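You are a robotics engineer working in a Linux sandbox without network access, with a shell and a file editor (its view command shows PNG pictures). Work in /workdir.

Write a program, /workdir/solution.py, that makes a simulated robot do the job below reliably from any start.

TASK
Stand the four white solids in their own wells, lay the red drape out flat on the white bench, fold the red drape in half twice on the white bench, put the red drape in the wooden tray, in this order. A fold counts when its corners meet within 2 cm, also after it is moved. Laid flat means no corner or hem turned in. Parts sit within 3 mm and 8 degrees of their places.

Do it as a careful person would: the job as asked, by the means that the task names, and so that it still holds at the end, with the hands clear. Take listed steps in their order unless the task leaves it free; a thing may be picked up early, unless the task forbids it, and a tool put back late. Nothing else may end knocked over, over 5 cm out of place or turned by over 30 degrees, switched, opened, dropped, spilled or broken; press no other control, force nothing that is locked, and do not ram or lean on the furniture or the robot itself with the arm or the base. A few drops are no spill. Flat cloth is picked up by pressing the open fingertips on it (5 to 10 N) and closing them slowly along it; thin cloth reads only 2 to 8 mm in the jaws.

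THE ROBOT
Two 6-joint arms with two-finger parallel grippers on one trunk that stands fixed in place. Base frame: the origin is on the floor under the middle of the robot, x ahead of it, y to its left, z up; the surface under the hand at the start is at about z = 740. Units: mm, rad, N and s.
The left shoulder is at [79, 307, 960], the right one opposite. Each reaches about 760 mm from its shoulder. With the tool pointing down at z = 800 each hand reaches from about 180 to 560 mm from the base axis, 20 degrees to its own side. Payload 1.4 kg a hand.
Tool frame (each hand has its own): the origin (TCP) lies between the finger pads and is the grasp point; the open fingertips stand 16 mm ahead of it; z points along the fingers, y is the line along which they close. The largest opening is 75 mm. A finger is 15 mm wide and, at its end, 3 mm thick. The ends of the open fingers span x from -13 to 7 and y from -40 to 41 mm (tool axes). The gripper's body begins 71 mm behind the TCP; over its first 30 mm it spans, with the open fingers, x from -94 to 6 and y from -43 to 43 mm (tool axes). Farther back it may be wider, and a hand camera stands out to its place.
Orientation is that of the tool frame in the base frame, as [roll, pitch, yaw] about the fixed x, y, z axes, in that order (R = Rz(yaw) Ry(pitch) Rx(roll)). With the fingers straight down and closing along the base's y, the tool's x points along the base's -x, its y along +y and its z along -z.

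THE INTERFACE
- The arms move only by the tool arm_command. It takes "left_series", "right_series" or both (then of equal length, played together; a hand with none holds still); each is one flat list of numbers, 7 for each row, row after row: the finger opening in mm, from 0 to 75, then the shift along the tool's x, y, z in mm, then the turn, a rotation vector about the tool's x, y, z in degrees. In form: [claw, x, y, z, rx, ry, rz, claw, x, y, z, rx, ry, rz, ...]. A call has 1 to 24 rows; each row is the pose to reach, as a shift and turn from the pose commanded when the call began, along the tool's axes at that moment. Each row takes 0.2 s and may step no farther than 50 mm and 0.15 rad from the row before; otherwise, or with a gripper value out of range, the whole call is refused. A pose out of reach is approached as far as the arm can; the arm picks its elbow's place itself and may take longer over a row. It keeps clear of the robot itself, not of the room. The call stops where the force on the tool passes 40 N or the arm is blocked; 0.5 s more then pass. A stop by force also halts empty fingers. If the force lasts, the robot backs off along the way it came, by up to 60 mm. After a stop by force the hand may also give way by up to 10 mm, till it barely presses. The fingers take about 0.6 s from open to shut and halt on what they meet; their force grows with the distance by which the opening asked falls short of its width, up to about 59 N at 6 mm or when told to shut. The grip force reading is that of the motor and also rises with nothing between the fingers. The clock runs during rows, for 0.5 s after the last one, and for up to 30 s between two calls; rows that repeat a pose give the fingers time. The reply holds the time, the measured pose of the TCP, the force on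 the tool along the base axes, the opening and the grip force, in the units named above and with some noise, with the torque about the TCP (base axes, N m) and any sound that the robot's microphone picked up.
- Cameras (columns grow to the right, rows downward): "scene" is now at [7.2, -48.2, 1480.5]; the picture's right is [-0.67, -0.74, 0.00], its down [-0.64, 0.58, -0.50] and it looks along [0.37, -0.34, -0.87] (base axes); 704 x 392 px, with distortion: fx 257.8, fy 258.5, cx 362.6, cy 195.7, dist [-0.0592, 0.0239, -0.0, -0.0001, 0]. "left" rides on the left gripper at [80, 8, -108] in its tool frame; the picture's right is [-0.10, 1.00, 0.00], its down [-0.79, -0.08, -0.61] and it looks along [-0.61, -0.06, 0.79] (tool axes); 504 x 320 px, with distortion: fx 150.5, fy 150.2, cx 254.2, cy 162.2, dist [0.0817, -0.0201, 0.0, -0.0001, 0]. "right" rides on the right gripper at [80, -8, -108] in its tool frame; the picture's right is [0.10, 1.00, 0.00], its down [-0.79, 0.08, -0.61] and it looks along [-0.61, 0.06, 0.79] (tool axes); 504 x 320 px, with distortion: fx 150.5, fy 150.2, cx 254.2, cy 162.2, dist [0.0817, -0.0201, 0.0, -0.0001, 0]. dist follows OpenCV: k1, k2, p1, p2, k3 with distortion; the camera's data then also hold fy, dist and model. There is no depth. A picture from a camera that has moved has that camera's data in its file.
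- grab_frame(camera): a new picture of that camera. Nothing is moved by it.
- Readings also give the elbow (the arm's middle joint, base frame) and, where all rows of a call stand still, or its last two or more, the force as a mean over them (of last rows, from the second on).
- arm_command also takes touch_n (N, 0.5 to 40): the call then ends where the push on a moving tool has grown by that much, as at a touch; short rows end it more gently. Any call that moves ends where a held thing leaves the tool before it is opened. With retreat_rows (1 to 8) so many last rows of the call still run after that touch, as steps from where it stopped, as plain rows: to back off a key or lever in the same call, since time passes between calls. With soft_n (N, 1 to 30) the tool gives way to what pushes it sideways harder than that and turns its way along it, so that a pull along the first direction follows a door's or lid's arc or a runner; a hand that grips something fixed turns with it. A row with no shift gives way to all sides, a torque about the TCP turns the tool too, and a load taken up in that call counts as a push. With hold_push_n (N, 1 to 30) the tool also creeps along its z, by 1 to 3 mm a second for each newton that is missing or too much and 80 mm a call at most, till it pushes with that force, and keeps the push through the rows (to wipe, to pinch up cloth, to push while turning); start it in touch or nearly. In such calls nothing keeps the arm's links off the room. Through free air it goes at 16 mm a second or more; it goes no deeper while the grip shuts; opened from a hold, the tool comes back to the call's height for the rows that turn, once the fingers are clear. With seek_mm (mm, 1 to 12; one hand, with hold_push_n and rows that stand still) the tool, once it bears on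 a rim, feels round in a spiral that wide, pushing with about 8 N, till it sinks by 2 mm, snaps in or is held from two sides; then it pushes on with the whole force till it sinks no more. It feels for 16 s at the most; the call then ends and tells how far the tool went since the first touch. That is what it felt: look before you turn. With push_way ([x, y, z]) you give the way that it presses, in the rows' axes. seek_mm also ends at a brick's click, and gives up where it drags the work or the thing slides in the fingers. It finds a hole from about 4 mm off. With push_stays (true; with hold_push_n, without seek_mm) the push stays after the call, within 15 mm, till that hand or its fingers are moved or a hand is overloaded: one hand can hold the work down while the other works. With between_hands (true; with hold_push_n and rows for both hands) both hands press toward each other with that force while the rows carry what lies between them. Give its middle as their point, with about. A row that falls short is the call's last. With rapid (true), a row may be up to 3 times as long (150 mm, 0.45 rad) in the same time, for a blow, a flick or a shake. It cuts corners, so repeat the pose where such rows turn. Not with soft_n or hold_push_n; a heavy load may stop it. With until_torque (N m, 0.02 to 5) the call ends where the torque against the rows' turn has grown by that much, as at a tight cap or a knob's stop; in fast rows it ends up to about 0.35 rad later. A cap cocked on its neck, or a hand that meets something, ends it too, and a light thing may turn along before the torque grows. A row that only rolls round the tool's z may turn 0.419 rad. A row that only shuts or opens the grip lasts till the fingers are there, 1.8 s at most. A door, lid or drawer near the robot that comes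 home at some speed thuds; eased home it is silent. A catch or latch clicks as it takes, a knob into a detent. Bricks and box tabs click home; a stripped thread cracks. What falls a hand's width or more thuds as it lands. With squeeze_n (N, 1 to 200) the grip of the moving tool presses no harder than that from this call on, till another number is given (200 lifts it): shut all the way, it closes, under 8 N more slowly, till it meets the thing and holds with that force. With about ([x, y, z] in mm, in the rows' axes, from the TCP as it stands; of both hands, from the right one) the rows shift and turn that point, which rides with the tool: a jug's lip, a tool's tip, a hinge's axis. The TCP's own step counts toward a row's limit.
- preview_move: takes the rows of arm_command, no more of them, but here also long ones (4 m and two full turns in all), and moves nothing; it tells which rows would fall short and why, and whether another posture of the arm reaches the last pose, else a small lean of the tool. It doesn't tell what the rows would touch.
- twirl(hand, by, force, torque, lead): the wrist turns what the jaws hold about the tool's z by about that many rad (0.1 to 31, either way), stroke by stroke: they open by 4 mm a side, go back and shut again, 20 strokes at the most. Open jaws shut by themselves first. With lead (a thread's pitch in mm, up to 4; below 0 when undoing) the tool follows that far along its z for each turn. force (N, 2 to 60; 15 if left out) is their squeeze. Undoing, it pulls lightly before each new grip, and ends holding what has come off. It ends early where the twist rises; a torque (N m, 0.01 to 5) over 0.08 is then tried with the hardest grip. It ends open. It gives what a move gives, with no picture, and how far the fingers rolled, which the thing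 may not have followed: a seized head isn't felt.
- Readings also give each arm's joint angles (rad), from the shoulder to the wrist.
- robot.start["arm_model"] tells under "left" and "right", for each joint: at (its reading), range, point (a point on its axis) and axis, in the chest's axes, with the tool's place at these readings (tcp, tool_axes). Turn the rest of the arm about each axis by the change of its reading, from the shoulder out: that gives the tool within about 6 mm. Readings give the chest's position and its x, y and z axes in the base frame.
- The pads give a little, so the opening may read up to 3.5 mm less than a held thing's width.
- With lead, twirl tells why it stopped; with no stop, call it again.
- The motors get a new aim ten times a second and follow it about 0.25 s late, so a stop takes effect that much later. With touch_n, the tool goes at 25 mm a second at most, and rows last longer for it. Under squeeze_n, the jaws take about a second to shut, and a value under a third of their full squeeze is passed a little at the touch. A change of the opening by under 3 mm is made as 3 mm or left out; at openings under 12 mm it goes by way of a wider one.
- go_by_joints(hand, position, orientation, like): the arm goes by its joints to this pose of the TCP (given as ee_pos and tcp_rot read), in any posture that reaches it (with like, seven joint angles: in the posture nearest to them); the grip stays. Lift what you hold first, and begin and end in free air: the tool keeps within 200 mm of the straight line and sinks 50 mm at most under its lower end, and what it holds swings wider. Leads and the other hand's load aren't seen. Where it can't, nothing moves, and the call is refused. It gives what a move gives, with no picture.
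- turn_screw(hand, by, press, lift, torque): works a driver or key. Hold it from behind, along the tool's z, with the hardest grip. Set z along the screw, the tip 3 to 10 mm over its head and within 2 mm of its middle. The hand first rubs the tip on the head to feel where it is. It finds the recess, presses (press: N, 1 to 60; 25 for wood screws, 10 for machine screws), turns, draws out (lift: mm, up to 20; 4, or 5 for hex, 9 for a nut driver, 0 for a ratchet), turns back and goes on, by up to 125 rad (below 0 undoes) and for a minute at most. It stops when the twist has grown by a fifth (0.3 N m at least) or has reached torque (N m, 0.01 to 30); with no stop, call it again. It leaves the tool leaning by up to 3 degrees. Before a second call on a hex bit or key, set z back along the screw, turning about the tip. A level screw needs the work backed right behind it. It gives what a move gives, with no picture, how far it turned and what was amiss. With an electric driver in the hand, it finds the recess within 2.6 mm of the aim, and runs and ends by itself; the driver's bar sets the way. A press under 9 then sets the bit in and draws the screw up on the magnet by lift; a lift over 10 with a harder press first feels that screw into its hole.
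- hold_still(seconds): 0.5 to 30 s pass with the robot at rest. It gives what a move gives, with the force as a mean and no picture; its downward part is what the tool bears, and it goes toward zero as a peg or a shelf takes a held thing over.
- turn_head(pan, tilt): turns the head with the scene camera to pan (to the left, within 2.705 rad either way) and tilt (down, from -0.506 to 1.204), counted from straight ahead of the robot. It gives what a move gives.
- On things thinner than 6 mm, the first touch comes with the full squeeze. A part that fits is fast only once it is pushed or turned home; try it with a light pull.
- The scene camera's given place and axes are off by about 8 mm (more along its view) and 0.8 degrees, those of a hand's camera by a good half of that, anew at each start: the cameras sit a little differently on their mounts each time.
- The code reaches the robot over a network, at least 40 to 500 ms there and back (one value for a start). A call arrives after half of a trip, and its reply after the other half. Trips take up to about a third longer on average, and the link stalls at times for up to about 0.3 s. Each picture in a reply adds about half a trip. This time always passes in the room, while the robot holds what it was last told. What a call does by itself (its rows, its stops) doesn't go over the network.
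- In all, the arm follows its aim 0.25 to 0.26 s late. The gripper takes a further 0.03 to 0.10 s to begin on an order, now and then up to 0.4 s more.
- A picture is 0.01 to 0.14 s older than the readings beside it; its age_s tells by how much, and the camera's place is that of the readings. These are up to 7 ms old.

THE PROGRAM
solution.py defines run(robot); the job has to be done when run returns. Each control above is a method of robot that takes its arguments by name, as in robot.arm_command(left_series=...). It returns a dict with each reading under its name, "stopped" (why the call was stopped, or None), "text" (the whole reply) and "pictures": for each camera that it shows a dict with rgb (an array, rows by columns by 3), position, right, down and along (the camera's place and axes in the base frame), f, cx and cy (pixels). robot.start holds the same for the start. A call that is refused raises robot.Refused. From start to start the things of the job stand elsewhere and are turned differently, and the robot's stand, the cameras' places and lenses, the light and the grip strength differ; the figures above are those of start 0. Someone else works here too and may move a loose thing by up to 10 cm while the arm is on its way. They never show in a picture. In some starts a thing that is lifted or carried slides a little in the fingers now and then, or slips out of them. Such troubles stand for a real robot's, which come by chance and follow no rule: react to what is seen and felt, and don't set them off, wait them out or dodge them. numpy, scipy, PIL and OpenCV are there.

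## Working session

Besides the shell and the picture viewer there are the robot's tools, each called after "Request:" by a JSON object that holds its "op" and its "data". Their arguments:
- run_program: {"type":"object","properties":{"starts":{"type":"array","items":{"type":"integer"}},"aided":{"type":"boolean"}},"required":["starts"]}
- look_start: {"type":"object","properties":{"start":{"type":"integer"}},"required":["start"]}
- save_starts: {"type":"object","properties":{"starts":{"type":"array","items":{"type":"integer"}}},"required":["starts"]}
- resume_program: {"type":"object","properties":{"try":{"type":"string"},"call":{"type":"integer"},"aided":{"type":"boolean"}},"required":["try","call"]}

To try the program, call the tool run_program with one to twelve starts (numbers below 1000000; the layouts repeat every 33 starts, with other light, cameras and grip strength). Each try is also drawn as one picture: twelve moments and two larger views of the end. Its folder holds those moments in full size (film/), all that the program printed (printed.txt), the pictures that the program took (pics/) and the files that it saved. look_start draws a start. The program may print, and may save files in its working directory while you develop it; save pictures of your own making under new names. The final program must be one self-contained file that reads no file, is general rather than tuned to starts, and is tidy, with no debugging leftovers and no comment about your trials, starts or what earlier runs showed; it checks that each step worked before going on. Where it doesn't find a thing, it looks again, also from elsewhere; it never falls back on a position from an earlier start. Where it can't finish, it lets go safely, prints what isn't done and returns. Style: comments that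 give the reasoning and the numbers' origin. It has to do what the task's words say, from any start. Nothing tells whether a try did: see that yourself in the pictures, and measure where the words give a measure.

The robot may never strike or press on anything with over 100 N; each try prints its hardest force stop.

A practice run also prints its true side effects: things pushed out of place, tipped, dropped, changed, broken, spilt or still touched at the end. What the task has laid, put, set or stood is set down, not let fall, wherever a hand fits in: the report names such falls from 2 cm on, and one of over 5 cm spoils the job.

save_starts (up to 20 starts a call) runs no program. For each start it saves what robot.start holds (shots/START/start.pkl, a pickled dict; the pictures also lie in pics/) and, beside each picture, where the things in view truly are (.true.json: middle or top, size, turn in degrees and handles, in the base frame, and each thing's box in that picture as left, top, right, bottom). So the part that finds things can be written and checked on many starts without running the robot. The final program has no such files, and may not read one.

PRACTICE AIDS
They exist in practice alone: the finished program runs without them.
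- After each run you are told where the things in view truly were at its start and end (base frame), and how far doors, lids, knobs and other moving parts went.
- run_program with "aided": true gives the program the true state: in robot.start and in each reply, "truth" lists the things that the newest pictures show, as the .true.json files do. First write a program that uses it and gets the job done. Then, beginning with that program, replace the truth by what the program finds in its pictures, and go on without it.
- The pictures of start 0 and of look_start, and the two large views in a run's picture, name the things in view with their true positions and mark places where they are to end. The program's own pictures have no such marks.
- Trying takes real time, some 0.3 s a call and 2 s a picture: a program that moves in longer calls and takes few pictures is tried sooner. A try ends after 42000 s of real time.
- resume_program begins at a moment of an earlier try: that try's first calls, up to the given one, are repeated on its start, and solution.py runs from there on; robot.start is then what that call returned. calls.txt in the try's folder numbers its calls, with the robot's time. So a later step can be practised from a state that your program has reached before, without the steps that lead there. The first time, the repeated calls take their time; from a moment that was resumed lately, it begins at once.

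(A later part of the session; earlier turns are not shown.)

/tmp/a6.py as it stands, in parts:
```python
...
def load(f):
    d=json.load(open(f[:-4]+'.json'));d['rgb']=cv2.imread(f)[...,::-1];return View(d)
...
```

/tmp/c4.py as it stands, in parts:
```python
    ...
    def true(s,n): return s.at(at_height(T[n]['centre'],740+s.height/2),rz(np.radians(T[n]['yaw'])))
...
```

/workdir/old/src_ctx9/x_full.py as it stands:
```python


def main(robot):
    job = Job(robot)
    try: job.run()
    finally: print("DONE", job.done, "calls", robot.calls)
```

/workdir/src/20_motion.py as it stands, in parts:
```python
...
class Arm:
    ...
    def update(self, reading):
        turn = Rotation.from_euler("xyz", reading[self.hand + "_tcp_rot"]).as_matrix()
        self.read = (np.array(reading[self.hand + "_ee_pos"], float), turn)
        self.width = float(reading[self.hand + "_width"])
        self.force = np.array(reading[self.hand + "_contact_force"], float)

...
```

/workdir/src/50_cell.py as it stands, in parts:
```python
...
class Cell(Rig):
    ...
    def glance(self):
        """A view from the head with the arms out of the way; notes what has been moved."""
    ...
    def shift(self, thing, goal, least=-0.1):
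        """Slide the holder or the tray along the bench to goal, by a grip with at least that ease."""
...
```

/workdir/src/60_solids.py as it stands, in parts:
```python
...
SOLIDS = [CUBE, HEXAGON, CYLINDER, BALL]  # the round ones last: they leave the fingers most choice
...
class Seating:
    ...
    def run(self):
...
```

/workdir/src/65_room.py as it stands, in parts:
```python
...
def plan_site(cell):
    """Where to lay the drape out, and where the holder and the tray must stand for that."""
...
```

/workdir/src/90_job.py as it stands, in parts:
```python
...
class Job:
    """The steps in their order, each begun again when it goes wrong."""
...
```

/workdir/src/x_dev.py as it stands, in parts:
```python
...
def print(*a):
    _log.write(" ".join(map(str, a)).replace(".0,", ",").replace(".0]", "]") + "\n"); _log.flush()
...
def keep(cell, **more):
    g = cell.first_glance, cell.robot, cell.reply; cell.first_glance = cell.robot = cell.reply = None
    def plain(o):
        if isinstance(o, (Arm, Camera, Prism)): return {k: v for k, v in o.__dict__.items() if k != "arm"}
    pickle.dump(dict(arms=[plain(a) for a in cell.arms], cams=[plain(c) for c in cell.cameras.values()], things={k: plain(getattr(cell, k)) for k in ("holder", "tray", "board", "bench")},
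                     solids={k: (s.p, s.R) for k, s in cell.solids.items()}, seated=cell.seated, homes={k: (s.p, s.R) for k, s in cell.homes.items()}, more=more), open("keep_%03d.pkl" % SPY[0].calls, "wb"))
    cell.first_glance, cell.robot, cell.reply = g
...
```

```bash
cd /workdir; cat src/65_room.py src/90_job.py; ls src tools; cat src/x_full.py 2>/dev/null || cat x_full.py
```

```text
# ---------------------------------------------------------------- making room

DRAPE = 395.0  # the side of the square drape
HALF = DRAPE / 2
SHEET = Prism("drape", 4, DRAPE, 0.1)
LAY_REACH = 740.0    # from a shoulder to a corner over which the hand can still hold the drape up
NEAREST_X = 214.0    # nearer than this, the robot's beam keeps an upright hand from the hem
ROOM = 30.0          # wanted round the flat drape, which lands within 20 mm of its aim
FINGER_ROOM = 45.0   # wanted beside an edge that is to be pinched


def pinched(margin, ample):
    """A cost that is zero for an ample margin, 1 for none and infinite for less."""
    return np.inf if margin < 0 else max(0.0, 1 - margin / ample) ** 2


def site_cost(cell, site):
    """How bad a place is for the flat drape; its x axis is the way in which the drape is drawn out."""
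    corners = site.place(site.corners[:4])
    reaches = norm((corners - np.repeat([cell.left.shoulder, cell.right.shoulder], 2, 0))[:, :2])
    cost = 2 * pinched(LAY_REACH - reaches.max(), 110) + pinched(corners[:, 0].min() - NEAREST_X, 25)
    if cost == np.inf:
        return cost
    beside_holder = room_round(site, [cell.holder]) - ROOM / 2
    # The tray is easy to shift; the filled holder is left alone if at all possible. Over 240 mm to
    # a side, the other hand hardly gets at the near hem, unless that is turned toward it.
    return (cost + pinched(cell.edge_gap(corners).min() - 8, ROOM) + pinched(cell.wall_gap(corners, 0) - 40, ROOM)
            + pinched(room_round(site, [cell.board]) - 8, ROOM) + 1.5 * site.yaw ** 2
            + (max(0.0, abs(site.p[1] + 150 * site.yaw) - 240) / 70) ** 2
            + min(pinched(beside_holder, 40), 1.5 + abs(beside_holder) / 25)
            + max(0.0, FINGER_ROOM - room_round(site, [cell.tray])) / 300)


def can_slide(cell, thing, goal):
    """Whether the holder or the tray gets straight to a pose without meeting anything, and stands firm there."""
    others, corners, turn = cell.neighbours(thing), goal.place(goal.corners), wrap(goal.yaw - thing.yaw)
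    least = min(8.0, room_round(thing, others) - 1)
    return cell.edge_gap(corners).min() > -thing.across / 9 and cell.wall_gap(corners, 0) > 20 and all(
        room_round(thing.at(thing.p + t * (goal.p - thing.p), rz(t * turn) @ thing.R), others) > least
        for t in (1, 0.75, 0.5, 0.25))


def free_places(cell, thing, within):
    """The poses on the bench to which the holder or the tray can slide, the nearest first."""
    steps = np.arange(-15, 16) * within / 15
    turns = (0.0, wrap(cell.bench.yaw - thing.yaw, np.pi / 2))[:1 + (thing is cell.tray)]
    for x, y, turn in sorted(itertools.product(steps, steps, turns), key=lambda m: np.hypot(*m[:2]) + 150 * abs(m[2])):
        goal = thing.at(thing.p + [x, y, 0], rz(turn) @ thing.R)
        if can_slide(cell, thing, goal):
            yield goal


def nearest_place(cell, thing, within, suits):
    """The nearest free place that suits and to which a hand can bring the thing, or None."""
    if suits(thing):
        return thing
    tried = []
    for goal in free_places(cell, thing, within):
        if all(norm(goal.p - p) > within / 8 for p in tried) and suits(goal):
            if cell.shift_plan(thing, goal)[0] > 0:
                return goal
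            tried.append(goal.p)
            if len(tried) == 6:
                break
    return None


def plan_site(cell):
    """Where to lay the drape out, and where the holder and the tray must stand for that."""
    sites = [SHEET.at([x, y, BENCH_Z], rz(np.radians(yaw)))
             for x, y, yaw in itertools.product(range(390, 521, 10), range(-450, 451, 10), range(-30, 31, 5))]
    tried, loaded = [], cell.heap and cell.tray.gap(at_height(cell.heap.p, cell.tray.p[2])) < 0
    for cost, site in sorted(((site_cost(cell, site), site) for site in sites), key=first):
        if cost == np.inf or len(tried) == 40:
            break
        if all(norm(site.p - p) > 15 for p in tried):
            tried.append(site.p)
            holder = nearest_place(cell, cell.holder, 180,
                                   lambda goal: room_round(goal, [site]) > ROOM / (1 + (goal is cell.holder)))
            # A drape that is to be taken out of the tray again must stay within reach.
            tray = holder and nearest_place(cell, cell.tray, 450 if loaded else 260, lambda goal: (
                room_round(goal, [site]) > FINGER_ROOM and (not loaded or goal.p[0] > NEAREST_X + 40)))
            if tray:
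                print("site", site.p[:2], round(np.degrees(site.yaw)), "%.2f" % cost, len(tried), (holder.p - cell.holder.p)[:2], (tray.p - cell.tray.p)[:2])  # dev
                return site, {cell.holder: holder, cell.tray: tray}
    raise Failed("there is no room to lay the drape out")


def clear_site(cell, site):
    """The site if it is still free, else a new one, with the holder and the tray shifted off it."""
    if site and room_round(site, [cell.holder, cell.tray]) > 5:
        return site
    site, goals = plan_site(cell)
    for thing, goal in goals.items():
        cell.shift(thing, goal)
    return site
# -------------------------------------------------------------------- the job

STEPS = ["stand the solids in their wells", "lay the drape out flat", "fold the drape twice",
         "put the drape in the tray"]
ATTEMPTS = 5


class Job:
    """The steps in their order, each begun again when it goes wrong."""

    def __init__(self, robot):
        self.cell = Cell(robot)
        self.hands = Hands(self.cell)
        self.seating, self.spreading = Seating(self.cell), Spreading(self.hands)
        self.done = 0  # how many of the steps

    def persist(self, step):
        """Run a step, and again as long as it fails before it has disturbed the drape."""
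        for _ in range(3):
            try:
                return step()
            except Moved as trouble:
                print(f"Looking again: {trouble}.")
                self.hands.give_up(self.spreading.site)
        raise Failed("the drape could not be gripped")

    def drape(self):
        for _ in range(ATTEMPTS):
            self.done = 1
            self.spreading.run()
            try:
                self.done, folding = 2, Folding(self.hands, self.spreading.site)
                sides("flat")  # dev
                self.persist(folding.first)
                stowing = Stowing(self.hands, self.persist(folding.second))
                self.done = 3
                self.persist(stowing.run)
                self.done = 4
                sides("end"); again(self)  # dev
                return
            except Failed as trouble:
                print(f"Laying the drape out again: {trouble}.")
                self.hands.give_up(self.spreading.site)
                self.spreading.folded, self.spreading.by_hem = True, 0
        raise Failed("the drape did not come out right in any attempt")

    def work(self):
        self.cell.survey()
        self.seating.run()
        print("The solids sit in their wells.")
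        print("SEATED call", SPY[0].calls, "real %.0f" % (time.time() - T0)); keep(self.cell)  # dev
        self.drape()

    def free_hands(self):
        """After a step has been given up: let go of what is still held, and stand clear."""
        if any(arm.claw == 0 for arm in self.cell.arms):
            self.hands.give_up(self.spreading.site)
        self.cell.park(self.cell.arms)

    def put_back(self, thing):
        """Slide the tray or the holder back to where it stood, or up to 25 mm short of it if that is easier."""
        cell, home = self.cell, self.cell.homes.get(thing and thing.name)
        if not home:
            return
        cell.glance()
        for short in 25, 10, 0:
            print("   from home", thing.name, (thing.p - home.p)[:2], round(np.degrees(wrap(thing.yaw - home.yaw))))  # dev
            if norm(thing.p - home.p) < 36 and abs(wrap(thing.yaw - home.yaw)) < 0.35:
                break
            goals = [home] + [home.at(home.p + short * level(way)) for way in np.arange(8) * np.pi / 4]
            # It must not stay where it is, so a grip at the very end of the reach is tried too.
            cell.shift(thing, max(goals, key=lambda goal: min(cell.shift_plan(thing, goal)[0], 0.4)
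                                  - 0.05 * (goal is not home) + can_slide(cell, thing, goal)), least=-0.8)
            if thing is cell.holder and self.done:
                self.seating.finish()

    def run(self):
        cell = self.cell
        for part in (self.work, self.free_hands, lambda: self.put_back(cell.tray),
                     lambda: self.put_back(cell.holder), self.free_hands):
            try:
                part()
            except (Failed, cell.robot.Refused) as trouble:
                print(f"Giving this up: {trouble}.")
                print(traceback.format_exc())  # dev
        print("Not done: " + "; ".join(STEPS[self.done:]) + "." if self.done < len(STEPS) else "All steps are done.")


def run(robot):
    Job(robot).run()
src:
00_head.py
10_kin.py
20_motion.py
30_view.py
35_body.py
40_calib.py
45_find_solids.py
50_cell.py
60_solids.py
65_room.py
70_see_drape.py
75_hands.py
80_spread.py
85_fold.py
88_stow.py
90_job.py
x_dev.py
x_drape.py
x_full.py
x_job.py
x_lay.py
x_retry.py
x_run.py

tools:
b.sh
big.py
body.py
cells.py
check_draw.py
check_iron.py
check_sites.py
cornerview.py
crop.py
dm.py
dry.py
dry2.py
first.py
gath.py
gw.py
hang.py
hist.py
known.pkl
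l.sh
lib.py
log.sh
map_turn.py
mk_sites.py
mont.py
names.py
near.py
pl.py
plans.py
plot.py
r.sh
seq.py
sites.pkl
states.py
sub.py
sum.sh
t.sh
tab.py
tipview.py
top.py
tx.py
txt.py
zoom.py
def again(job): pass


def main(robot):
    globals().update(LIMIT=8400)
    job = Job(robot)
    try: job.run()
    finally: print("DONE", job.done, "calls", robot.calls)
```

```bash
cd /workdir; cat src/20_motion.py; cat src/x_dev.py
```

```text
# -------------------------------------------------------------------- motion

# The joints are springs (N m per rad) with dry friction: each comes to rest
# short of its aim by DEAD_BAND, half the width of its hysteresis loop.
STIFFNESS = np.array([80.0, 80.0, 80.0, 10.0, 10.0, 10.0])
DEAD_BAND = np.radians([0.3, 1.45, 1.0, 0.8, 0.65, 0.55])
# Behind the motor, each link trails by the play of its gear.
GEAR_PLAY = np.radians([0.14, 0.08, 0.04, 0.04, 0.07, 0.08])
JITTER = np.radians(0.15)  # the scatter of where a joint comes to rest
ROW_MM, ROW_RAD, CALL_ROWS = 48.0, 0.145, 24  # just inside arm_command's limits
ARMS_APART = 25.0  # each arm may trail its command by some 10 mm
DETOURS = sorted(itertools.product(range(0, 121, 20), range(-60, 121, 20)), key=lambda d: np.hypot(*d))
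LIFT = 95.0  # how far a hand comes straight down and goes straight up
CLEAR_Z = BENCH_Z + 115  # a hand above this passes over everything on the bench


def spread_over(knots, count, way=None):
    """So many even steps through knots that lie so far along a way; the first knot is left out."""
    way = np.arange(len(knots)) if way is None else way
    return np.array([np.interp(np.linspace(0, way[-1], count + 1)[1:], way, k) for k in np.transpose(knots)]).T


class Arm:
    """One arm: what it was told, what it reads, and how its readings err."""

    def __init__(self, hand, reading):
        self.hand, self.shoulder = hand, SHOULDER[hand]
        self.ahead = inverse(hand, self.shoulder + [300, 0, -100], tool_turn(0))
        self.set_error(np.zeros(12))
        self.wall = level(0), 1000.0  # the way to the wall behind the bench and its distance, once they are known
        self.update(reading)
        self.told, self.claw = self.read, OPEN  # the pose that the next rows count from
        self.forget_aim()

    def forget_aim(self):
        self.drag = np.zeros(6)  # the way that each joint last moved, -1 to 1
        self.aim = self.q        # the true joint angles that are aimed at
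        self.push = np.zeros(3)  # the force that the tool is asked to exert
        self.trim = np.zeros(6)  # what settling has added to the command

    def set_error(self, error):
        """Six joint offsets, then a shift and a turn of the whole arm.

        The shift is counted at a tool ahead of the shoulder, where it is least.
        """
        self.error, self.offset, self.turn = error, error[:6], turn_matrix(error[9:])
        read, true = (forward(self.hand, self.ahead + d)[0] for d in (0, self.offset))
        self.shift = read + error[6:9] - self.turn @ true

    def tool(self, q):
        """The true pose of the tool at true joint angles."""
        p, R = forward(self.hand, q)
        return self.turn @ p + self.shift, self.turn @ R

    def joints(self, p, R):
        return inverse(self.hand, (p - self.shift) @ self.turn, self.turn.T @ R)

    def update(self, reading):
        turn = Rotation.from_euler("xyz", reading[self.hand + "_tcp_rot"]).as_matrix()
        self.read = (np.array(reading[self.hand + "_ee_pos"], float), turn)
        self.width = float(reading[self.hand + "_width"])
        self.force = np.array(reading[self.hand + "_contact_force"], float)

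    @property
    def q(self):
        return inverse(self.hand, *self.read) + self.offset - GEAR_PLAY * self.drag

    @property
    def pose(self):
        return self.tool(self.q)

    @property
    def goal(self):
        return self.tool(self.aim)

    def leeways(self, p, R):
        """About the radians left to the joint stops, to singular elbow, wrist and shoulder, to robot, wall and bench."""
        q = self.joints(p, R)
        short = norm(self.tool(q)[0] - p) if q[2] <= ELBOW_STRAIGHT else 0.0
        centres, radii = p + OPEN_HAND[:, :3] @ R.T, OPEN_HAND[:, 3]
        # Within 0.35 rad of a straight elbow, its friction alone reads as 40 N and stops the arm.
        return np.append(np.minimum(q - self.offset - Q_LOW, Q_HIGH + self.offset - q),
                         [0.5 * (q[2] - ELBOW_STRAIGHT - 0.35) - short / 100, 1.25 - abs(q[4] - np.pi / 2),
                          (norm((p - R @ HAND - self.shoulder)[:2]) - 45) / 300,
                          (body_gap(self.hand, q - self.offset) - 10) / 150,
                          (self.wall[1] - centres @ self.wall[0] - radii).min() / 200,
                          (centres[:, 2] - radii - BENCH_Z)[BEHIND_FINGERS].min() / 70])

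    def leeway(self, p, R):
        return self.leeways(p, R).min()

    def line(self, p, R=None, step=30.0, rows=1, start=None):
        """Joint rows that take the tool along a straight line."""
        p0, R0 = start or self.goal
        turn = turn_vector(R0.T @ (R0 if R is None else R))
        n = int(np.ceil(max(rows, norm(p - p0) / step, norm(turn) * 280 / step)))
        return [self.joints(p0 + t * (p - p0), R0 @ turn_matrix(t * turn))
                for t in np.arange(1, n + 1) / n]

    def swing(self, p, R, floor=CLEAR_Z, step=40.0):
        """Joint rows to a pose: by the joints, but over floor and round the robot itself."""
        def cleared(q):
            place, turn = self.tool(q)
            lowest = (place[2] + OPEN_HAND[:, :3] @ turn[2] - OPEN_HAND[:, 3]).min()
            place = place + max(0.0, floor - lowest) * UP
            out = level(heading(place - self.shoulder))
            for rise, away in DETOURS:
                if self.leeway(place + rise * UP + away * out, turn) > enough:
                    return self.joints(place + rise * UP + away * out, turn)
            return q

        enough = min(0.08, self.leeway(p, R), self.leeway(*self.goal)) - 0.01
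        end = self.joints(p, R)
        knots = np.array([self.aim, *map(cleared, np.linspace(self.aim, end, 25)), end])
        poses = [self.tool(q) for q in knots]
        way = np.cumsum([0] + [max(norm(b[0] - a[0]), 300 * norm(turn_vector(a[1].T @ b[1])), 1e-3)
                               for a, b in zip(poses, poses[1:])])
        self.trim = np.zeros(6)
        return spread_over(knots, int(np.ceil(way[-1] / step)), way)

    def spring(self, q, push):
        """How far the joints yield while the tool exerts a push."""
        return jacobian(self.hand, q)[:3].T @ push / 1000 / STIFFNESS

    def order(self, q, push):
        """The pose to command so that the joints come to q and the tool exerts push."""
        self.drag = np.clip(self.drag + (q - self.aim) / 0.002, -1, 1)
        self.aim, self.push = q, push
        points, _, p, _ = chain(self.hand, q)
        band = DEAD_BAND.copy()
        # The shoulder's friction grows with its load, so with the wrist's reach.
        band[1] *= 0.55 + 0.45 * norm((points[3] - points[1])[:2]) / 380
        told, spring = q - self.offset + self.drag * (band + GEAR_PLAY) + self.trim, self.spring(q, push)
        # Close to the robot, the push is cut down rather than the call cut short.
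        told += spring * next((share for share in (1.0, 0.8, 0.6) if not push.any()
                               or body_gap(self.hand, told + share * spring) > -3), 0.4)
        told[2] = max(told[2], ELBOW_STRAIGHT + 0.1)
        return forward(self.hand, np.clip(told, Q_LOW + 0.04, Q_HIGH - 0.04))

    def make_up(self):
        """Add to the command what each joint still lacks, where that is more than its jitter."""
        lack = self.aim - self.q
        matters = abs(lack) > JITTER + GEAR_PLAY
        # A joint that has gone too far must cross its dead band again, and then tends to jump.
        back = matters & (lack * self.drag < 0)
        self.trim += matters * lack - back * np.sign(lack) * 2 * JITTER
        self.drag = np.where(matters, np.sign(lack), self.drag)


def in_short_rows(tracks):
    """The same tracks, with rows put in wherever a step is longer than arm_command takes."""
    rows = {arm: [arm.told] for arm in tracks}
    for poses in zip(*tracks.values()):
        steps = [(p - old[-1][0], turn_vector(old[-1][1].T @ R), claw)
                 for (p, R, claw), old in zip(poses, rows.values())]
        parts = int(max(max(norm(shift) / ROW_MM, norm(turn) / ROW_RAD) for shift, turn, _ in steps)) + 1
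        for (shift, turn, claw), old in zip(steps, rows.values()):
            p, R = old[-1][:2]
            old += [(p + t * shift, R @ turn_matrix(t * turn), claw) for t in np.arange(1, parts + 1) / parts]
    return {arm: old[1:] for arm, old in rows.items()}


class Rig:
    """The robot with its two arms."""

    def __init__(self, robot):
        self.robot = robot
        self.left, self.right = self.arms = [Arm(hand, robot.start) for hand in SIDE]
        self.reply = robot.start

    def note(self, reply):
        self.reply = reply
        for arm in self.arms:
            arm.update(reply)

    def play(self, paths, claw=None, push=(0, 0, 0), rest=2):
        """Run joint rows ({arm: rows}) while the opening and the push ramp to new values, for all or by arm.

        The wrists need two rows of rest to catch up.
        """
        n = max(len(path) for path in paths.values())
        tracks = {arm: [] for arm in paths}
        for arm, path in paths.items():
            claw0, push0 = arm.claw, arm.push
            claw1, push1 = (value[arm] if isinstance(value, dict) else value for value in (claw, push))
            claw1 = claw0 if claw1 is None else claw1
            for t, q in zip(np.arange(1, n + 1) / n, spread_over([arm.aim, *path], n)):
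                pose = arm.order(q, push0 + t * (np.asarray(push1) - push0))
                opening = claw0 + t * (claw1 - claw0)
                # To narrow openings the fingers go by way of a wider one, which would ruck the cloth up.
                tracks[arm].append((*pose, opening * (opening > 13)))
            tracks[arm] += tracks[arm][-1:] * rest
        self.follow(tracks)

    def follow(self, tracks):
        """Command poses ({arm: [(place, turn, opening)]}), call after call.

        A joint that sticks in its dead band can stop a call as blocked, and a change in a pinched
        fold as a lost load. These are worth going on after, as is a joint that grazes its end.
        """
        stops = 0
        while any(tracks.values()):
            tracks = in_short_rows(tracks)
            done = min(CALL_ROWS, *map(len, tracks.values()))
            series = {}
            for arm, track in tracks.items():
                p0, R0 = arm.told
                series[arm.hand + "_series"] = [
                    float(x) for p, R, claw in track[:done]
                    for x in (np.clip(claw, 0, OPEN), *(R0.T @ (p - p0)), *np.degrees(turn_vector(R0.T @ R)))]
            self.note(self.robot.arm_command(**series))
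            short = re.search(".*out of reach.*", self.reply["text"])
            trouble = self.reply["stopped"] or (short and short[0])
            if trouble:
                print("  !", trouble[:150], [a.width for a in tracks])  # dev
                row = re.search(r"row (\d+)", trouble)
                done, stops = min(done, int(row[1])) if row else done, stops + 1 + ("outside" in trouble)
            for arm, track in tracks.items():
                arm.told, arm.claw = track[done - 1][:2], track[done - 1][2]
                if trouble:
                    self.resync(arm)
            if trouble and (stops > 3 or not re.search("blocked|left the|at its end|this posture", trouble)):
                for arm in tracks:
                    arm.forget_aim()
                raise Stopped(trouble)
            tracks = {arm: track[done - bool(trouble and not short):] for arm, track in tracks.items()}

    def resync(self, arm):
        """Make the commanded pose known again by commanding the present one in the base frame."""
        p, R = arm.told = arm.read
        try:
            self.note(self.robot.go_by_joints(
                hand=arm.hand, position=p.tolist(),
                orientation=Rotation.from_matrix(R).as_euler("xyz").tolist(),
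                like=list(self.reply[arm.hand + "_joint angles"])))
        except self.robot.Refused as refusal:
            print("The commanded pose is taken from the reading:", refusal)

    def move(self, arm, p, R=None, step=30.0, **options):
        self.play({arm: arm.line(p, R, step)}, **options)

    def stay(self, arms, rows, **options):
        """Rows in which only the opening or the push changes."""
        self.play({arm: [arm.aim] * rows for arm in arms}, **options)

    def settle(self, arms, within=2.5, tries=3):
        """Correct the command till the tools read within so many mm of their goals."""
        for _ in range(tries):
            off = [arm for arm in arms if norm(arm.pose[0] - arm.goal[0]) > within]
            if not off:
                return
            for arm in off:
                arm.make_up()
            self.stay(off, 2, rest=0)

    def travel(self, arm, p, R, floor=CLEAR_Z, **options):
        self.travel_all({arm: (p, R)}, floor, **options)

    def travel_all(self, poses, floor=CLEAR_Z, **options):
        """Swing arms to poses ({arm: pose}), bowing outward or one after the other if that keeps them apart."""
        def gaps(rows):
            return np.array([arms_gap(*(dict(zip(rows, row)).get(arm, arm.aim) for arm in self.arms))
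                             for row in zip(*rows.values())])

        paths = {arm: [arm.aim, *arm.swing(*pose, floor)] for arm, pose in poses.items()}
        n, choices = max(map(len, paths.values())) - 1, []
        bow = np.outer(np.minimum(1, 2 * np.sin(np.linspace(0, np.pi, n + 1)[1:])), [-1, 0, 0, 0, 0, 0])
        enough = min(ARMS_APART, *gaps({arm: (path[0], path[-1]) for arm, path in paths.items()})) - 2
        for aside, late in itertools.product((0.0, 0.15, 0.3, 0.5, 0.7), (None, *paths)[:2 * len(paths) - 1]):
            rows = {arm: spread_over(path, n) + aside * bow for arm, path in paths.items()}
            if aside and min(arm.leeway(*arm.tool(q)) for arm in rows for q in rows[arm]) < 0:
                continue
            if late:
                rows = {arm: np.pad(rows[arm], [(n, 0) if arm is late else (0, n), (0, 0)], "edge") for arm in rows}
            choices.append((gaps(rows).min(), rows))
            if choices[-1][0] > enough:
                break
        self.play(max(choices, key=first)[1], **options)

    def let_go(self, arms, claw):
        """Ease the push, open and rise from where the hands truly are."""
        poses = {arm: arm.pose for arm in arms}
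        for arm in arms:
            arm.trim = np.zeros(6)
        self.play({arm: arm.line(*pose) for arm, pose in poses.items()}, rest=1)
        self.stay(arms, 3, claw=claw, rest=1)
        self.play({arm: arm.line(p + np.clip(CLEAR_Z + 45 - p[2], 0, LIFT) * UP, step=12)
                   for arm, (p, _) in poses.items()})

    def back_off(self, arms):
        """After a stop: take the hands a little up and toward their shoulders, as far as they go."""
        for arm in arms:
            arm.forget_aim()
            try:
                back = at_height(arm.shoulder - arm.goal[0], 0)
                self.move(arm, arm.goal[0] + (norm(back) - 300) / 5 * unit(back) + 40 * UP, step=20)
            except Stopped as trouble:
                print(f"The {arm.hand} hand is held up: {trouble}")

    def park(self, arms, tries=4):
        """Swing arms, folded short, to their own sides, out of the scene camera's way."""
        poses = {}
        for arm in arms:
            yaw = -SIDE[arm.hand] * np.radians(118)
            place = arm.shoulder + 210 * level(yaw) + 20 * UP
            if norm(arm.goal[0] - place) > 30:
                poses[arm] = place, tool_turn(yaw)
        try:
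            if poses:
                self.travel_all(poses)
        except Stopped:
            if tries == 1:
                raise
            self.back_off(poses)
            self.park(arms, tries - 1)
import os, pickle, time, traceback
np.set_printoptions(precision=1, suppress=True, linewidth=170)
T0, LIMIT = time.time(), 3300
_log = open("log.txt", "w")
_texts = open("texts.txt", "w")
def print(*a):
    _log.write(" ".join(map(str, a)).replace(".0,", ",").replace(".0]", "]") + "\n"); _log.flush()
TRUTH, SPY = {}, []
START = int(os.getcwd().split("start")[-1].split("_")[0]) if "start" in os.getcwd() else -1
def show(view, things, tag, points=(), scale=2):
    im = cv2.resize(np.clip(view.colour[..., ::-1] * 215, 0, 255).astype(np.uint8), None, fx=scale, fy=scale, interpolation=cv2.INTER_CUBIC)
    sets = [t.place(t.edges(view.p)[0]) for t in things if t] + [np.reshape(p, (-1, 3)) for p in points]
    for P, col in zip(sets, itertools.cycle([(0, 255, 0), (255, 0, 0), (0, 255, 255), (255, 0, 255), (255, 255, 0)])):
        for u in view.project(P):
            if abs(u).max() < 5000: cv2.circle(im, tuple(int(round(16 * ((x + .5) * scale - .5))) for x in u), 16 if len(P) > 8 else 40, col, -1, cv2.LINE_AA, 4)
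    name = "dbg_%03d_%s" % (SPY[0].calls, tag); cv2.imwrite(name + ".jpg", im)
    v = copy.copy(view); v.evidence = {}; v.colour = v.colour.astype(np.float16); v.grey = None
    pickle.dump(dict(view={k: x for k, x in v.__dict__.items() if k != "camera"}, things=[(t.name, t.p, t.R) for t in things if t], points=points, truth=dict(TRUTH)), open(name + ".pkl", "wb"))
def miss(solid):
    t = next((t for n, t in TRUTH.items() if n.endswith(solid.name) and "centre" in t), None)
    return t and "vs truth %s tilt %.0f/%d" % (solid.p - t["centre"], np.degrees(np.arccos(min(1, solid.R[2, 2]))), t["tilt"])
class Spy:
    """Counts calls and keeps the truth."""
    def __init__(self, robot):
        self._r = robot; self.start = robot.start; self.Refused = robot.Refused; self.calls = 0; self.truth = TRUTH; SPY.append(self); self._see(robot.start)
    def _see(self, r):
        self.truth.update({t["name"]: t for t in r.get("truth") or []})
    def __getattr__(self, name):
        f = getattr(self._r, name)
        def call(**kw):
            if time.time() - T0 > LIMIT: raise TimeoutError("dev limit")
            self.calls += 1; r = f(**kw); self._see(r)
            _texts.write("%d %s %r\n" % (self.calls, name, {k: v for k, v in r.items() if k in ("text", "stopped")})); _texts.flush()
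            return r
        return call
def run(robot):
    try: main(Spy(robot))
    except Exception: print(traceback.format_exc())
    print("real %.0f cpu %.0f" % (time.time() - T0, time.process_time()))
def drape(tag=""):
    d = TRUTH.get("red drape")
    if d: print("DRAPE", tag, d["own_corners"], "open", d["lies_open"], "top", d["top_z"], "call", SPY[0].calls, "real %.0f" % (time.time() - T0))
def keep(cell, **more):
    g = cell.first_glance, cell.robot, cell.reply; cell.first_glance = cell.robot = cell.reply = None
    def plain(o):
        if isinstance(o, (Arm, Camera, Prism)): return {k: v for k, v in o.__dict__.items() if k != "arm"}
    pickle.dump(dict(arms=[plain(a) for a in cell.arms], cams=[plain(c) for c in cell.cameras.values()], things={k: plain(getattr(cell, k)) for k in ("holder", "tray", "board", "bench")},
                     solids={k: (s.p, s.R) for k, s in cell.solids.items()}, seated=cell.seated, homes={k: (s.p, s.R) for k, s in cell.homes.items()}, more=more), open("keep_%03d.pkl" % SPY[0].calls, "wb"))
    cell.first_glance, cell.robot, cell.reply = g
def restore(robot, run, call):
    d = pickle.load(open("/workdir/runs/%s/keep_%03d.pkl" % (run, call), "rb")); robot.calls = call
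    robot.start = dict(pickle.load(open("/workdir/shots/0/start.pkl", "rb")), **{k: v for k, v in robot.start.items() if k != "pictures"})
    c = Cell(robot)
    for o, s in zip(c.arms + list(c.cameras.values()), d["arms"] + d["cams"]): o.__dict__.update(s)
    for k, s in d["things"].items(): o = copy.copy(HOLDER); o.__dict__.update(s); setattr(c, k, o)
    shapes = {s.name: s for s in SOLIDS + [HOLDER, TRAY]}
    c.solids = {k: shapes[k].at(*v) for k, v in d["solids"].items()}; c.homes = {k: shapes[k].at(*v) for k, v in d["homes"].items()}; c.seated = d["seated"]
    return c, d["more"]
def own(): return np.array(TRUTH["red drape"]["own_corners"], float) * [1, 1, 0] + BENCH_Z * UP
def variant():
    v = open("/tmp/variants").read().split("\n"); open("/tmp/variants", "w").write("\n".join(v[1:])); print("VARIANT", v[0]); return eval("dict(%s)" % v[0])
def tips(cell): print("     tips", *[fingertips(a.pose) for a in cell.arms if a.claw == 0], [a.width for a in cell.arms if a.claw == 0])
def is_corner(p): return "red drape" in TRUTH and "".join(str(i) for i, d in enumerate(norm(own() - p)) if d < 25)
def gaps(n, R):
    """Where the corners lie from the lowest one, in axes R (x toward the free hems)."""
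    if "red drape" not in TRUTH: return
    o = np.array(TRUTH["red drape"]["own_corners"], float) @ R
    if n == 1:
        o = o[np.argsort(-o[:, 1])]; pairs = [p[np.argsort(p[:, 2])] for p in (o[:2], o[2:])]
        print("GAPS1", *[(p[1] - p[0]).round() for p in pairs], "worst %.0f" % max(norm(p[1] - p[0]) for p in pairs))
    else:
        o = o[np.argsort(o[:, 2])]; print("GAPS%d" % n, *(o[1:] - o[0]).round(), "worst %.0f xy %.0f" % (cdist(o, o).max(), cdist(o[:, :2], o[:, :2]).max()))
def inframe(cell, f):
    if "red drape" in TRUTH: print("   FRAME corners", *((np.array(TRUTH["red drape"]["own_corners"]) - f.p) @ f.R).round(), "tips", *[((fingertips(a.pose) - f.p) @ f.R).round() for a in cell.arms if a.claw == 0])
def layers(spine):
    if "red drape" in TRUTH:
        o = np.array(TRUTH["red drape"]["own_corners"], float) @ rz(heading(-spine))
        print("GAPS3", *(o - o.mean(0)).round(), "worst %.0f" % cdist(o, o).max())
FRAME = []
def trace(cell, tag, frame=None, look=None):
    """Corners in their own order, in a frame."""
    if frame is not None: FRAME[:] = [frame]
    if "red drape" not in TRUTH: return
    f = FRAME[0]
    if look is not False: show(cell.look(*([look] if look else [])), [], tag)
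    o = (np.array(TRUTH["red drape"]["own_corners"], float) - f.p) @ f.R
    s = lambda v: ",".join("%d" % round(x) for x in v)
    print("T", tag, "x", s(o[:, 0]), "y", s(o[:, 1]), "z", s(o[:, 2]), "top %d" % (TRUTH["red drape"]["top_z"] - 740), *["tip %s w%.1f" % (s((fingertips(a.pose) - f.p) @ f.R), a.width) for a in cell.arms if a.pose[0][2] < 800 or a.claw == 0],
          "WORST %d" % cdist(o, o).max() if cdist(o, o).max() < 100 else "")
def sides(tag):
    if "red drape" not in TRUTH: return
    d = TRUTH["red drape"]; o = np.array(d["own_corners"], float); s = norm(o - np.roll(o, -1, 0))
    v = np.append(s, norm(o[:2] - o[2:])).round() if "flat" in tag else np.sort(s)[:2].round() if tag == "fold1" else round(cdist(o, o).max())
    print("RESULT", tag, v, "z", o[:, 2] - 740, "top", d["top_z"] - 740, "open", d["lies_open"], "call", SPY[0].calls, "real %.0f" % (time.time() - T0))
def unseated(cell):
    """Practice without the first step: the solids on the board are obstacles."""
    if not cell.seated:
        for s in SOLIDS:
            t = next((t for n, t in TRUTH.items() if n.endswith(s.name) and "centre" in t), None)
            if t: cell.solids[s.name] = s.at(np.array(t["centre"], float))
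def close_up(hands, quad):
    try: close_up1(hands, quad)
    except Exception as e: print("close_up", repr(e))
def close_up1(hands, quad):
    """Pictures of the packet's far right corner."""
    cell = hands.cell; spot = quad.corners[3] - 25 * (quad.out[2] + quad.out[3])
    grips = hands.grips(cell.right, dabs(spot, quad.out[3]))
    if grips:
        g = max(grips, key=lambda g: g.R[:, 0] @ unit(quad.corners[3] - quad.p) + g.merit)
        cell.travel(g.arm, *g.pose(LIFT), claw=75.0, rest=0); cell.move(g.arm, *g.pose(22), step=20, rest=3)
        show(cell.look(g.arm), [], "close", [quad.corners]); cell.move(g.arm, *g.pose(LIFT), rest=0)
def corner_truth(corner, seen, grip, view, inward, strokes):
    t = ""
    if "red drape" in TRUTH:
        o = np.array(TRUTH["red drape"]["own_corners"], float); i = norm((o - corner)[:, :2]).argmin(); s = norm(o - np.roll(o, -1, 0))
        t = "own %d z %d sides %d %d" % (i, o[i, 2] - 740, s[i], s[i - 1]) + (" in %.1f" % ((o[i] - seen[0]) @ inward) if seen else "")
    print("CORNER", strokes, grip.arm.hand, corner[:2].round(), "lean %d turn %d slant %.2f" % (np.degrees(grip.lean), np.degrees(wrap(heading(grip.pinch.way) - heading(inward))), (view.p - corner) @ inward / (view.p[2] - 740)),
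          "blunt %.1f off %s" % (seen[1], (seen[0] - corner)[:2].round()) if seen else "UNSEEN", t, "call", SPY[0].calls)
```

```bash
cd /workdir; for s in 210 202 205 207; do echo "== $s"; cat runs/168_start$s/printed.txt | head -40; done; sed -n 1,200p runs/168_start210/calls.txt | cut -c1-220 | tail -150
```

```text
== 210
Giving this up: the holder could not be shifted.
Shifting the holder was stopped: stopped in row 2 (right hand): the force on the tool passed its limit at 43 N (the readings are from after the stop); the commanded pose is now the measured one
Not done: stand the solids in their wells; lay the drape out flat; fold the drape twice; put the drape in the tray.
== 202
Looking for the six-sided prism again: it has slipped out.
Giving this up: the holder could not be shifted.
Not done: stand the solids in their wells; lay the drape out flat; fold the drape twice; put the drape in the tray.
== 205
Looking from where the left arm stopped: left hand out of reach, approached as far as the arm can: row 14 (row 14: the arm would meet the robot's body; short by 5.0 mm and 0.017 rad)
Looking for the ball again: it is not where it was seen.
The solids sit in their wells.
Lay 1: 23% of the drape lies open.
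Taking the drape anew: right hand out of reach, approached as far as the arm can: row 10 (row 10: the arm would meet the other arm; short by 3.0 mm and 0.0 rad).
Lay 2: 22% of the drape lies open.
Lay 3: 37% of the drape lies open.
Lay 4: 37% of the drape lies open.
Lay 5: 58% of the drape lies open.
Lay 6: 70% of the drape lies open.
Lay 7, by a hem: 79% of the drape lies open.
Taking the drape anew: the drape has slipped from the fingers.
Lay 8: 87% of the drape lies open.
Lay 9: 63% of the drape lies open.
Lay 10, by a hem: 64% of the drape lies open.
Taking the drape anew: stopped in row 4 (left hand): the force on the tool passed its limit at 56 N (the readings are from after the stop); the commanded pose is now the measured one.
The drape lies flat, with sides of [388. 382. 390. 389.] mm.
The fold's sides are off by 8 mm, its corners by [3. 2. 5. 1.] mm.
The fold's sides are off by 6 mm, its corners by [2. 5. 3. 7.] mm.
The fold's sides are off by 18 mm, its corners by [ 5.  5.  4. 10.] mm.
Laying the drape out again: the corners of the fold do not meet.
Lay 13: 24% of the drape lies open.
Lay 14: 29% of the drape lies open.
Lay 15: 45% of the drape lies open.
Lay 16: 37% of the drape lies open.
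Lay 17: 38% of the drape lies open.
Lay 18: 39% of the drape lies open.
Lay 19: 41% of the drape lies open.
Lay 20: 42% of the drape lies open.
Lay 21: 40% of the drape lies open.
Lay 22: 59% of the drape lies open.
Lay 23, by a hem: 81% of the drape lies open.
The drape lies flat, with sides of [398. 397. 390. 399.] mm.
The fold's sides are off by 7 mm, its corners by [5. 4. 3. 1.] mm.
The fold's sides are off by 5 mm, its corners by [ 3.  9.  5. 11.] mm.
The fold's sides are off by 17 mm, its corners by [4. 9. 8. 3.] mm.
Giving this up: the holder could not be shifted.
All steps are done.
== 207
Looking for the cube again: it has slipped out.
Looking for the cylinder again: it is not where it was seen.
The solids sit in their wells.
Lay 1: 21% of the drape lies open.
Lay 2, by a hem: 63% of the drape lies open.
Lay 3: 92% of the drape lies open.
Lay 4, by a hem: 70% of the drape lies open.
The drape lies flat, with sides of [386. 391. 382. 398.] mm.
The fold's sides are off by 6 mm, its corners by [-0.  1.  3.  4.] mm.
The fold's sides are off by 1 mm, its corners by [3. 2. 3. 2.] mm.
The fold's sides are off by 4 mm, its corners by [4. 1. 0. 1.] mm.
All steps are done.
51 118.5 s grab_frame
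52 122.5 s arm_command
53 122.7 s grab_frame
54 124.8 s arm_command
55 125.1 s grab_frame
56 131.9 s arm_command
57 132.2 s grab_frame
58 134.9 s arm_command
59 135.2 s grab_frame
60 138.4 s arm_command
61 138.7 s grab_frame
62 141.6 s arm_command
63 141.9 s grab_frame
64 144.1 s arm_command
65 144.3 s grab_frame
66 158.5 s arm_command
67 159.5 s arm_command
68 165.6 s arm_command
69 168.3 s arm_command
70 168.7 s grab_frame
71 171.0 s arm_command
72 172.2 s arm_command
73 173.4 s arm_command
74 175.6 s arm_command
75 177.9 s arm_command
76 181.4 s arm_command
77 182.5 s go_by_joints
78 183.7 s arm_command
79 184.9 s arm_command
80 186.7 s arm_command
81 189.5 s arm_command
82 189.8 s grab_frame
83 192.4 s arm_command
84 192.7 s grab_frame
85 195.0 s arm_command
86 196.2 s arm_command
87 197.6 s arm_command
88 198.7 s arm_command
89 200.7 s arm_command
90 203.1 s arm_command
91 204.6 s arm_command
92 205.6 s go_by_joints
93 207.3 s arm_command
94 208.6 s arm_command
95 210.3 s arm_command
96 213.1 s arm_command
97 213.4 s grab_frame
98 215.5 s arm_command
99 215.8 s grab_frame
100 218.2 s arm_command
101 219.4 s arm_command
102 220.5 s arm_command
103 222.6 s arm_command
104 224.9 s arm_command
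105 226.9 s arm_command
106 227.9 s go_by_joints
107 229.6 s arm_command
108 230.8 s arm_command
109 232.8 s arm_command
110 235.6 s arm_command
111 235.9 s grab_frame
112 238.0 s arm_command
113 238.3 s grab_frame
114 240.6 s arm_command
115 241.8 s arm_command
116 243.0 s arm_command
117 244.2 s arm_command
118 246.2 s arm_command
119 248.5 s arm_command
120 251.3 s arm_command
121 252.2 s go_by_joints
122 253.7 s arm_command
123 254.9 s arm_command
124 256.7 s arm_command
125 259.5 s arm_command
126 259.8 s grab_frame
127 262.0 s arm_command
128 262.2 s grab_frame
129 264.6 s arm_command
130 266.0 s arm_command
131 267.2 s arm_command
132 268.4 s arm_command
133 270.4 s arm_command
134 272.8 s arm_command
135 274.8 s arm_command
136 275.8 s go_by_joints
137 277.6 s arm_command
138 278.8 s arm_command
139 280.6 s arm_command
140 283.6 s arm_command
141 283.9 s grab_frame
142 289.6 s arm_command
143 291.2 s arm_command
144 291.4 s grab_frame
145 298.9 s arm_command
146 301.3 s arm_command
147 301.6 s grab_frame
148 303.9 s arm_command
149 305.1 s arm_command
150 306.2 s arm_command
151 308.3 s arm_command
152 310.6 s arm_command
153 312.4 s arm_command
154 313.6 s arm_command
155 314.9 s arm_command
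156 316.1 s arm_command
157 317.5 s arm_command
158 319.0 s arm_command
159 321.8 s arm_command
160 322.1 s grab_frame
161 324.4 s arm_command
162 324.6 s grab_frame
163 326.9 s arm_command
164 328.1 s arm_command
165 329.5 s arm_command
166 330.6 s arm_command
167 332.7 s arm_command
168 334.3 s arm_command
169 335.3 s go_by_joints
170 336.6 s arm_command
171 338.2 s arm_command
172 341.0 s arm_command
173 346.6 s arm_command
174 349.0 s arm_command
175 349.2 s grab_frame
176 356.5 s arm_command
177 359.4 s arm_command
178 359.7 s grab_frame
179 362.1 s arm_command
180 363.2 s arm_command
181 364.4 s arm_command
182 365.6 s arm_command
183 367.8 s arm_command
184 370.2 s arm_command
185 372.4 s arm_command
186 373.6 s arm_command
187 374.9 s arm_command
188 376.1 s arm_command
189 377.5 s arm_command
190 379.1 s arm_command
191 381.9 s arm_command
192 382.1 s grab_frame
193 384.2 s arm_command
194 384.5 s grab_frame
195 386.8 s arm_command
196 388.0 s arm_command
197 389.2 s arm_command
198 390.4 s arm_command
199 392.6 s arm_command
200 394.8 s arm_command
```

```bash
cd /workdir; cat tools/b.sh; cat > src/x_solids.py <<'EOF'
def again(job): pass


def state(cell, tag):
    cell.glance()
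    h = next((t for n, t in TRUTH.items() if "holder" in n or "well" in n), None)
    print("STATE", tag, "holder", cell.holder.p[:2], h and {k: v for k, v in h.items() if k in ("centre", "top", "turn", "tilt")},
          *["%s %s/%d" % (s.name[:3], t["centre"], t["tilt"]) for s in SOLIDS for n, t in TRUTH.items() if n.endswith(s.name) and "centre" in t], "call", SPY[0].calls, "real %.0f" % (time.time() - T0))


def main(robot):
    globals().update(LIMIT=1500)
    job = Job(robot); cell = job.cell

    def drape():
        job.done = 1
        state(cell, "seated")
        site, goals = plan_site(cell)
        if goals[cell.holder] is not cell.holder:
            cell.shift(cell.holder, goals[cell.holder]); state(cell, "shifted"); keep(cell)
    job.drape = drape
    try: job.run()
    finally: state(cell, "end"); print("DONE", job.done, "calls", robot.calls)
EOF
python3 - <<'EOF'
import json,glob
f=sorted(glob.glob('/workdir/shots/12/pics/*scene*.true.json'))[0]
for t in json.load(open(f)) if isinstance(json.load(open(f)),list) else json.load(open(f)).get('things'): print(t)
EOF
sed -n 1,80p src/35_body.py | head -5; grep -n "HOLDER =\|WELLS =\|CUBE =\|HEXAGON =\|CYLINDER =\|BALL =\|BOARD =\|TRAY =" -A2 src/*.py | head -40
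```

```text
#!/bin/bash
# b.sh [extra files]: concatenates src/NN_*.py and the extras into solution.py
cd /workdir; python3 - "$@" <<'P'
import sys,glob
fs=sorted(glob.glob('src/[0-9]*.py'))+['src/'+a for a in sys.argv[1:]]
s='\n\n\n'.join(open(f).read().strip('\n') for f in fs)+'\n'
if len(sys.argv)==1: s=''.join(l for l in s.splitlines(True) if not l.rstrip().endswith('# dev'))
compile(s,'solution.py','exec');open('solution.py','w').write(s);print(len(s.splitlines()),'lines')
P
date
{'name': 'wooden holder', 'centre': [694.0, -7.0, 752.0], 'size': [150.0, 150.0, 24.0], 'yaw': -88.0, 'tilt': 0, 'foot_top_z': [740.0, 764.0], 'box': [187, 131, 260, 195]}
{'name': 'white cube', 'centre': [471.0, 70.0, 770.0], 'size': [44.0, 44.0, 44.0], 'yaw': 42.0, 'tilt': 0, 'foot_top_z': [748.0, 792.0], 'box': [207, 220, 238, 249]}
{'name': 'white cylinder', 'centre': [548.0, 86.0, 783.0], 'size': [48.0, 48.0, 70.0], 'yaw': 43.0, 'tilt': 0, 'foot_top_z': [748.0, 818.0], 'box': [188, 196, 219, 226]}
{'name': 'white six-sided prism', 'centre': [617.0, 148.0, 776.0], 'size': [51.0, 44.0, 62.0], 'yaw': 62.0, 'tilt': 17, 'foot_top_z': [738.0, 815.0], 'box': [156, 189, 188, 218]}
{'name': 'white ball', 'centre': [525.0, 169.0, 774.0], 'size': [48.0, 48.0, 48.0], 'yaw': -136.0, 'tilt': 0, 'foot_top_z': [750.0, 798.0], 'box': [164, 226, 187, 247]}
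{'name': 'red drape', 'centre': [408.0, -255.0, 760.0], 'corners': [[381.0, -145.0, 750.0], [283.0, -348.0, 752.0], [458.0, -386.0, 741.0], [492.0, -196.0, 754.0]], 'top_z': 812.0, 'own_corners': [[449.0, -245.0, 741.0], [424.0, -126.0, 741.0], [361.0, -336.0, 741.0], [458.0, -386.0, 741.0]], 'lies_open': 0.25, 'box': [307, 161, 411, 226]}
{'name': 'white bench', 'top': [485.0, -287.0, 740.0], 'size': [1180.0, 680.0], 'yaw': 45.0}
{'name': 'wooden tray', 'centre': [138.0, -466.0, 754.0], 'size': [280.0, 280.0, 28.0], 'yaw': -143.0, 'tilt': 0, 'foot_top_z': [740.0, 768.0], 'box': [420, 171, 551, 281]}
{'name': 'parts board', 'centre': [523.0, 111.0, 747.0], 'size': [160.0, 150.0, 14.0], 'yaw': -136.0, 'tilt': 0, 'foot_top_z': [740.0, 754.0], 'box': [160, 198, 246, 267]}
# -------------------------------------------------------------- rigid things

def polygon(sides, across):
    """Corners of a regular polygon; a hexagon has two on its x axis, a square none."""
    angles = 2 * np.pi * (np.arange(sides) + (0.5 if sides == 4 else 0.0)) / sides
src/35_body.py:129:CUBE, HEXAGON = Prism("cube", 4, 44.0, 44.0), Prism("six-sided prism", 6, 44.0, 62.0)
src/35_body.py:130:CYLINDER, BALL = Prism("cylinder", 24, 48.0, 70.0), Ball("ball", 48.0)
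src/35_body.py:131:HOLDER = Prism("holder", 4, 149.0, 20.0, top=24.0, detail=64)
src/35_body.py:132:TRAY = Prism("tray", 4, 277.0, 24.0, top=28.0, detail=96)
src/35_body.py-133-TRAY_WALL = Prism("wall", 4, 5.0, 24.0, length=277.0)
src/35_body.py:134:BOARD = Prism("board", 4, 155.0, 8.0, top=8.0)
src/35_body.py-135-BENCH = Prism("bench", 4, 680.0, 0.1, detail=160, length=1180.0)  # its x points to the wall
src/35_body.py:136:WELLS = {name: (np.array([x, y, HOLDER.height / 2]), polygon(sides, across))
src/35_body.py-137-         for name, x, y, sides, across in [
src/35_body.py-138-             (CUBE.name, -38, -38, 4, 46.0), (HEXAGON.name, 38, 38, 6, 46.0),
--
src/45_find_solids.py:5:LEAN_ON_BOARD = np.radians(15)  # the tilt of a solid with one side of its foot on the board
src/45_find_solids.py-6-
src/45_find_solids.py-7-
```

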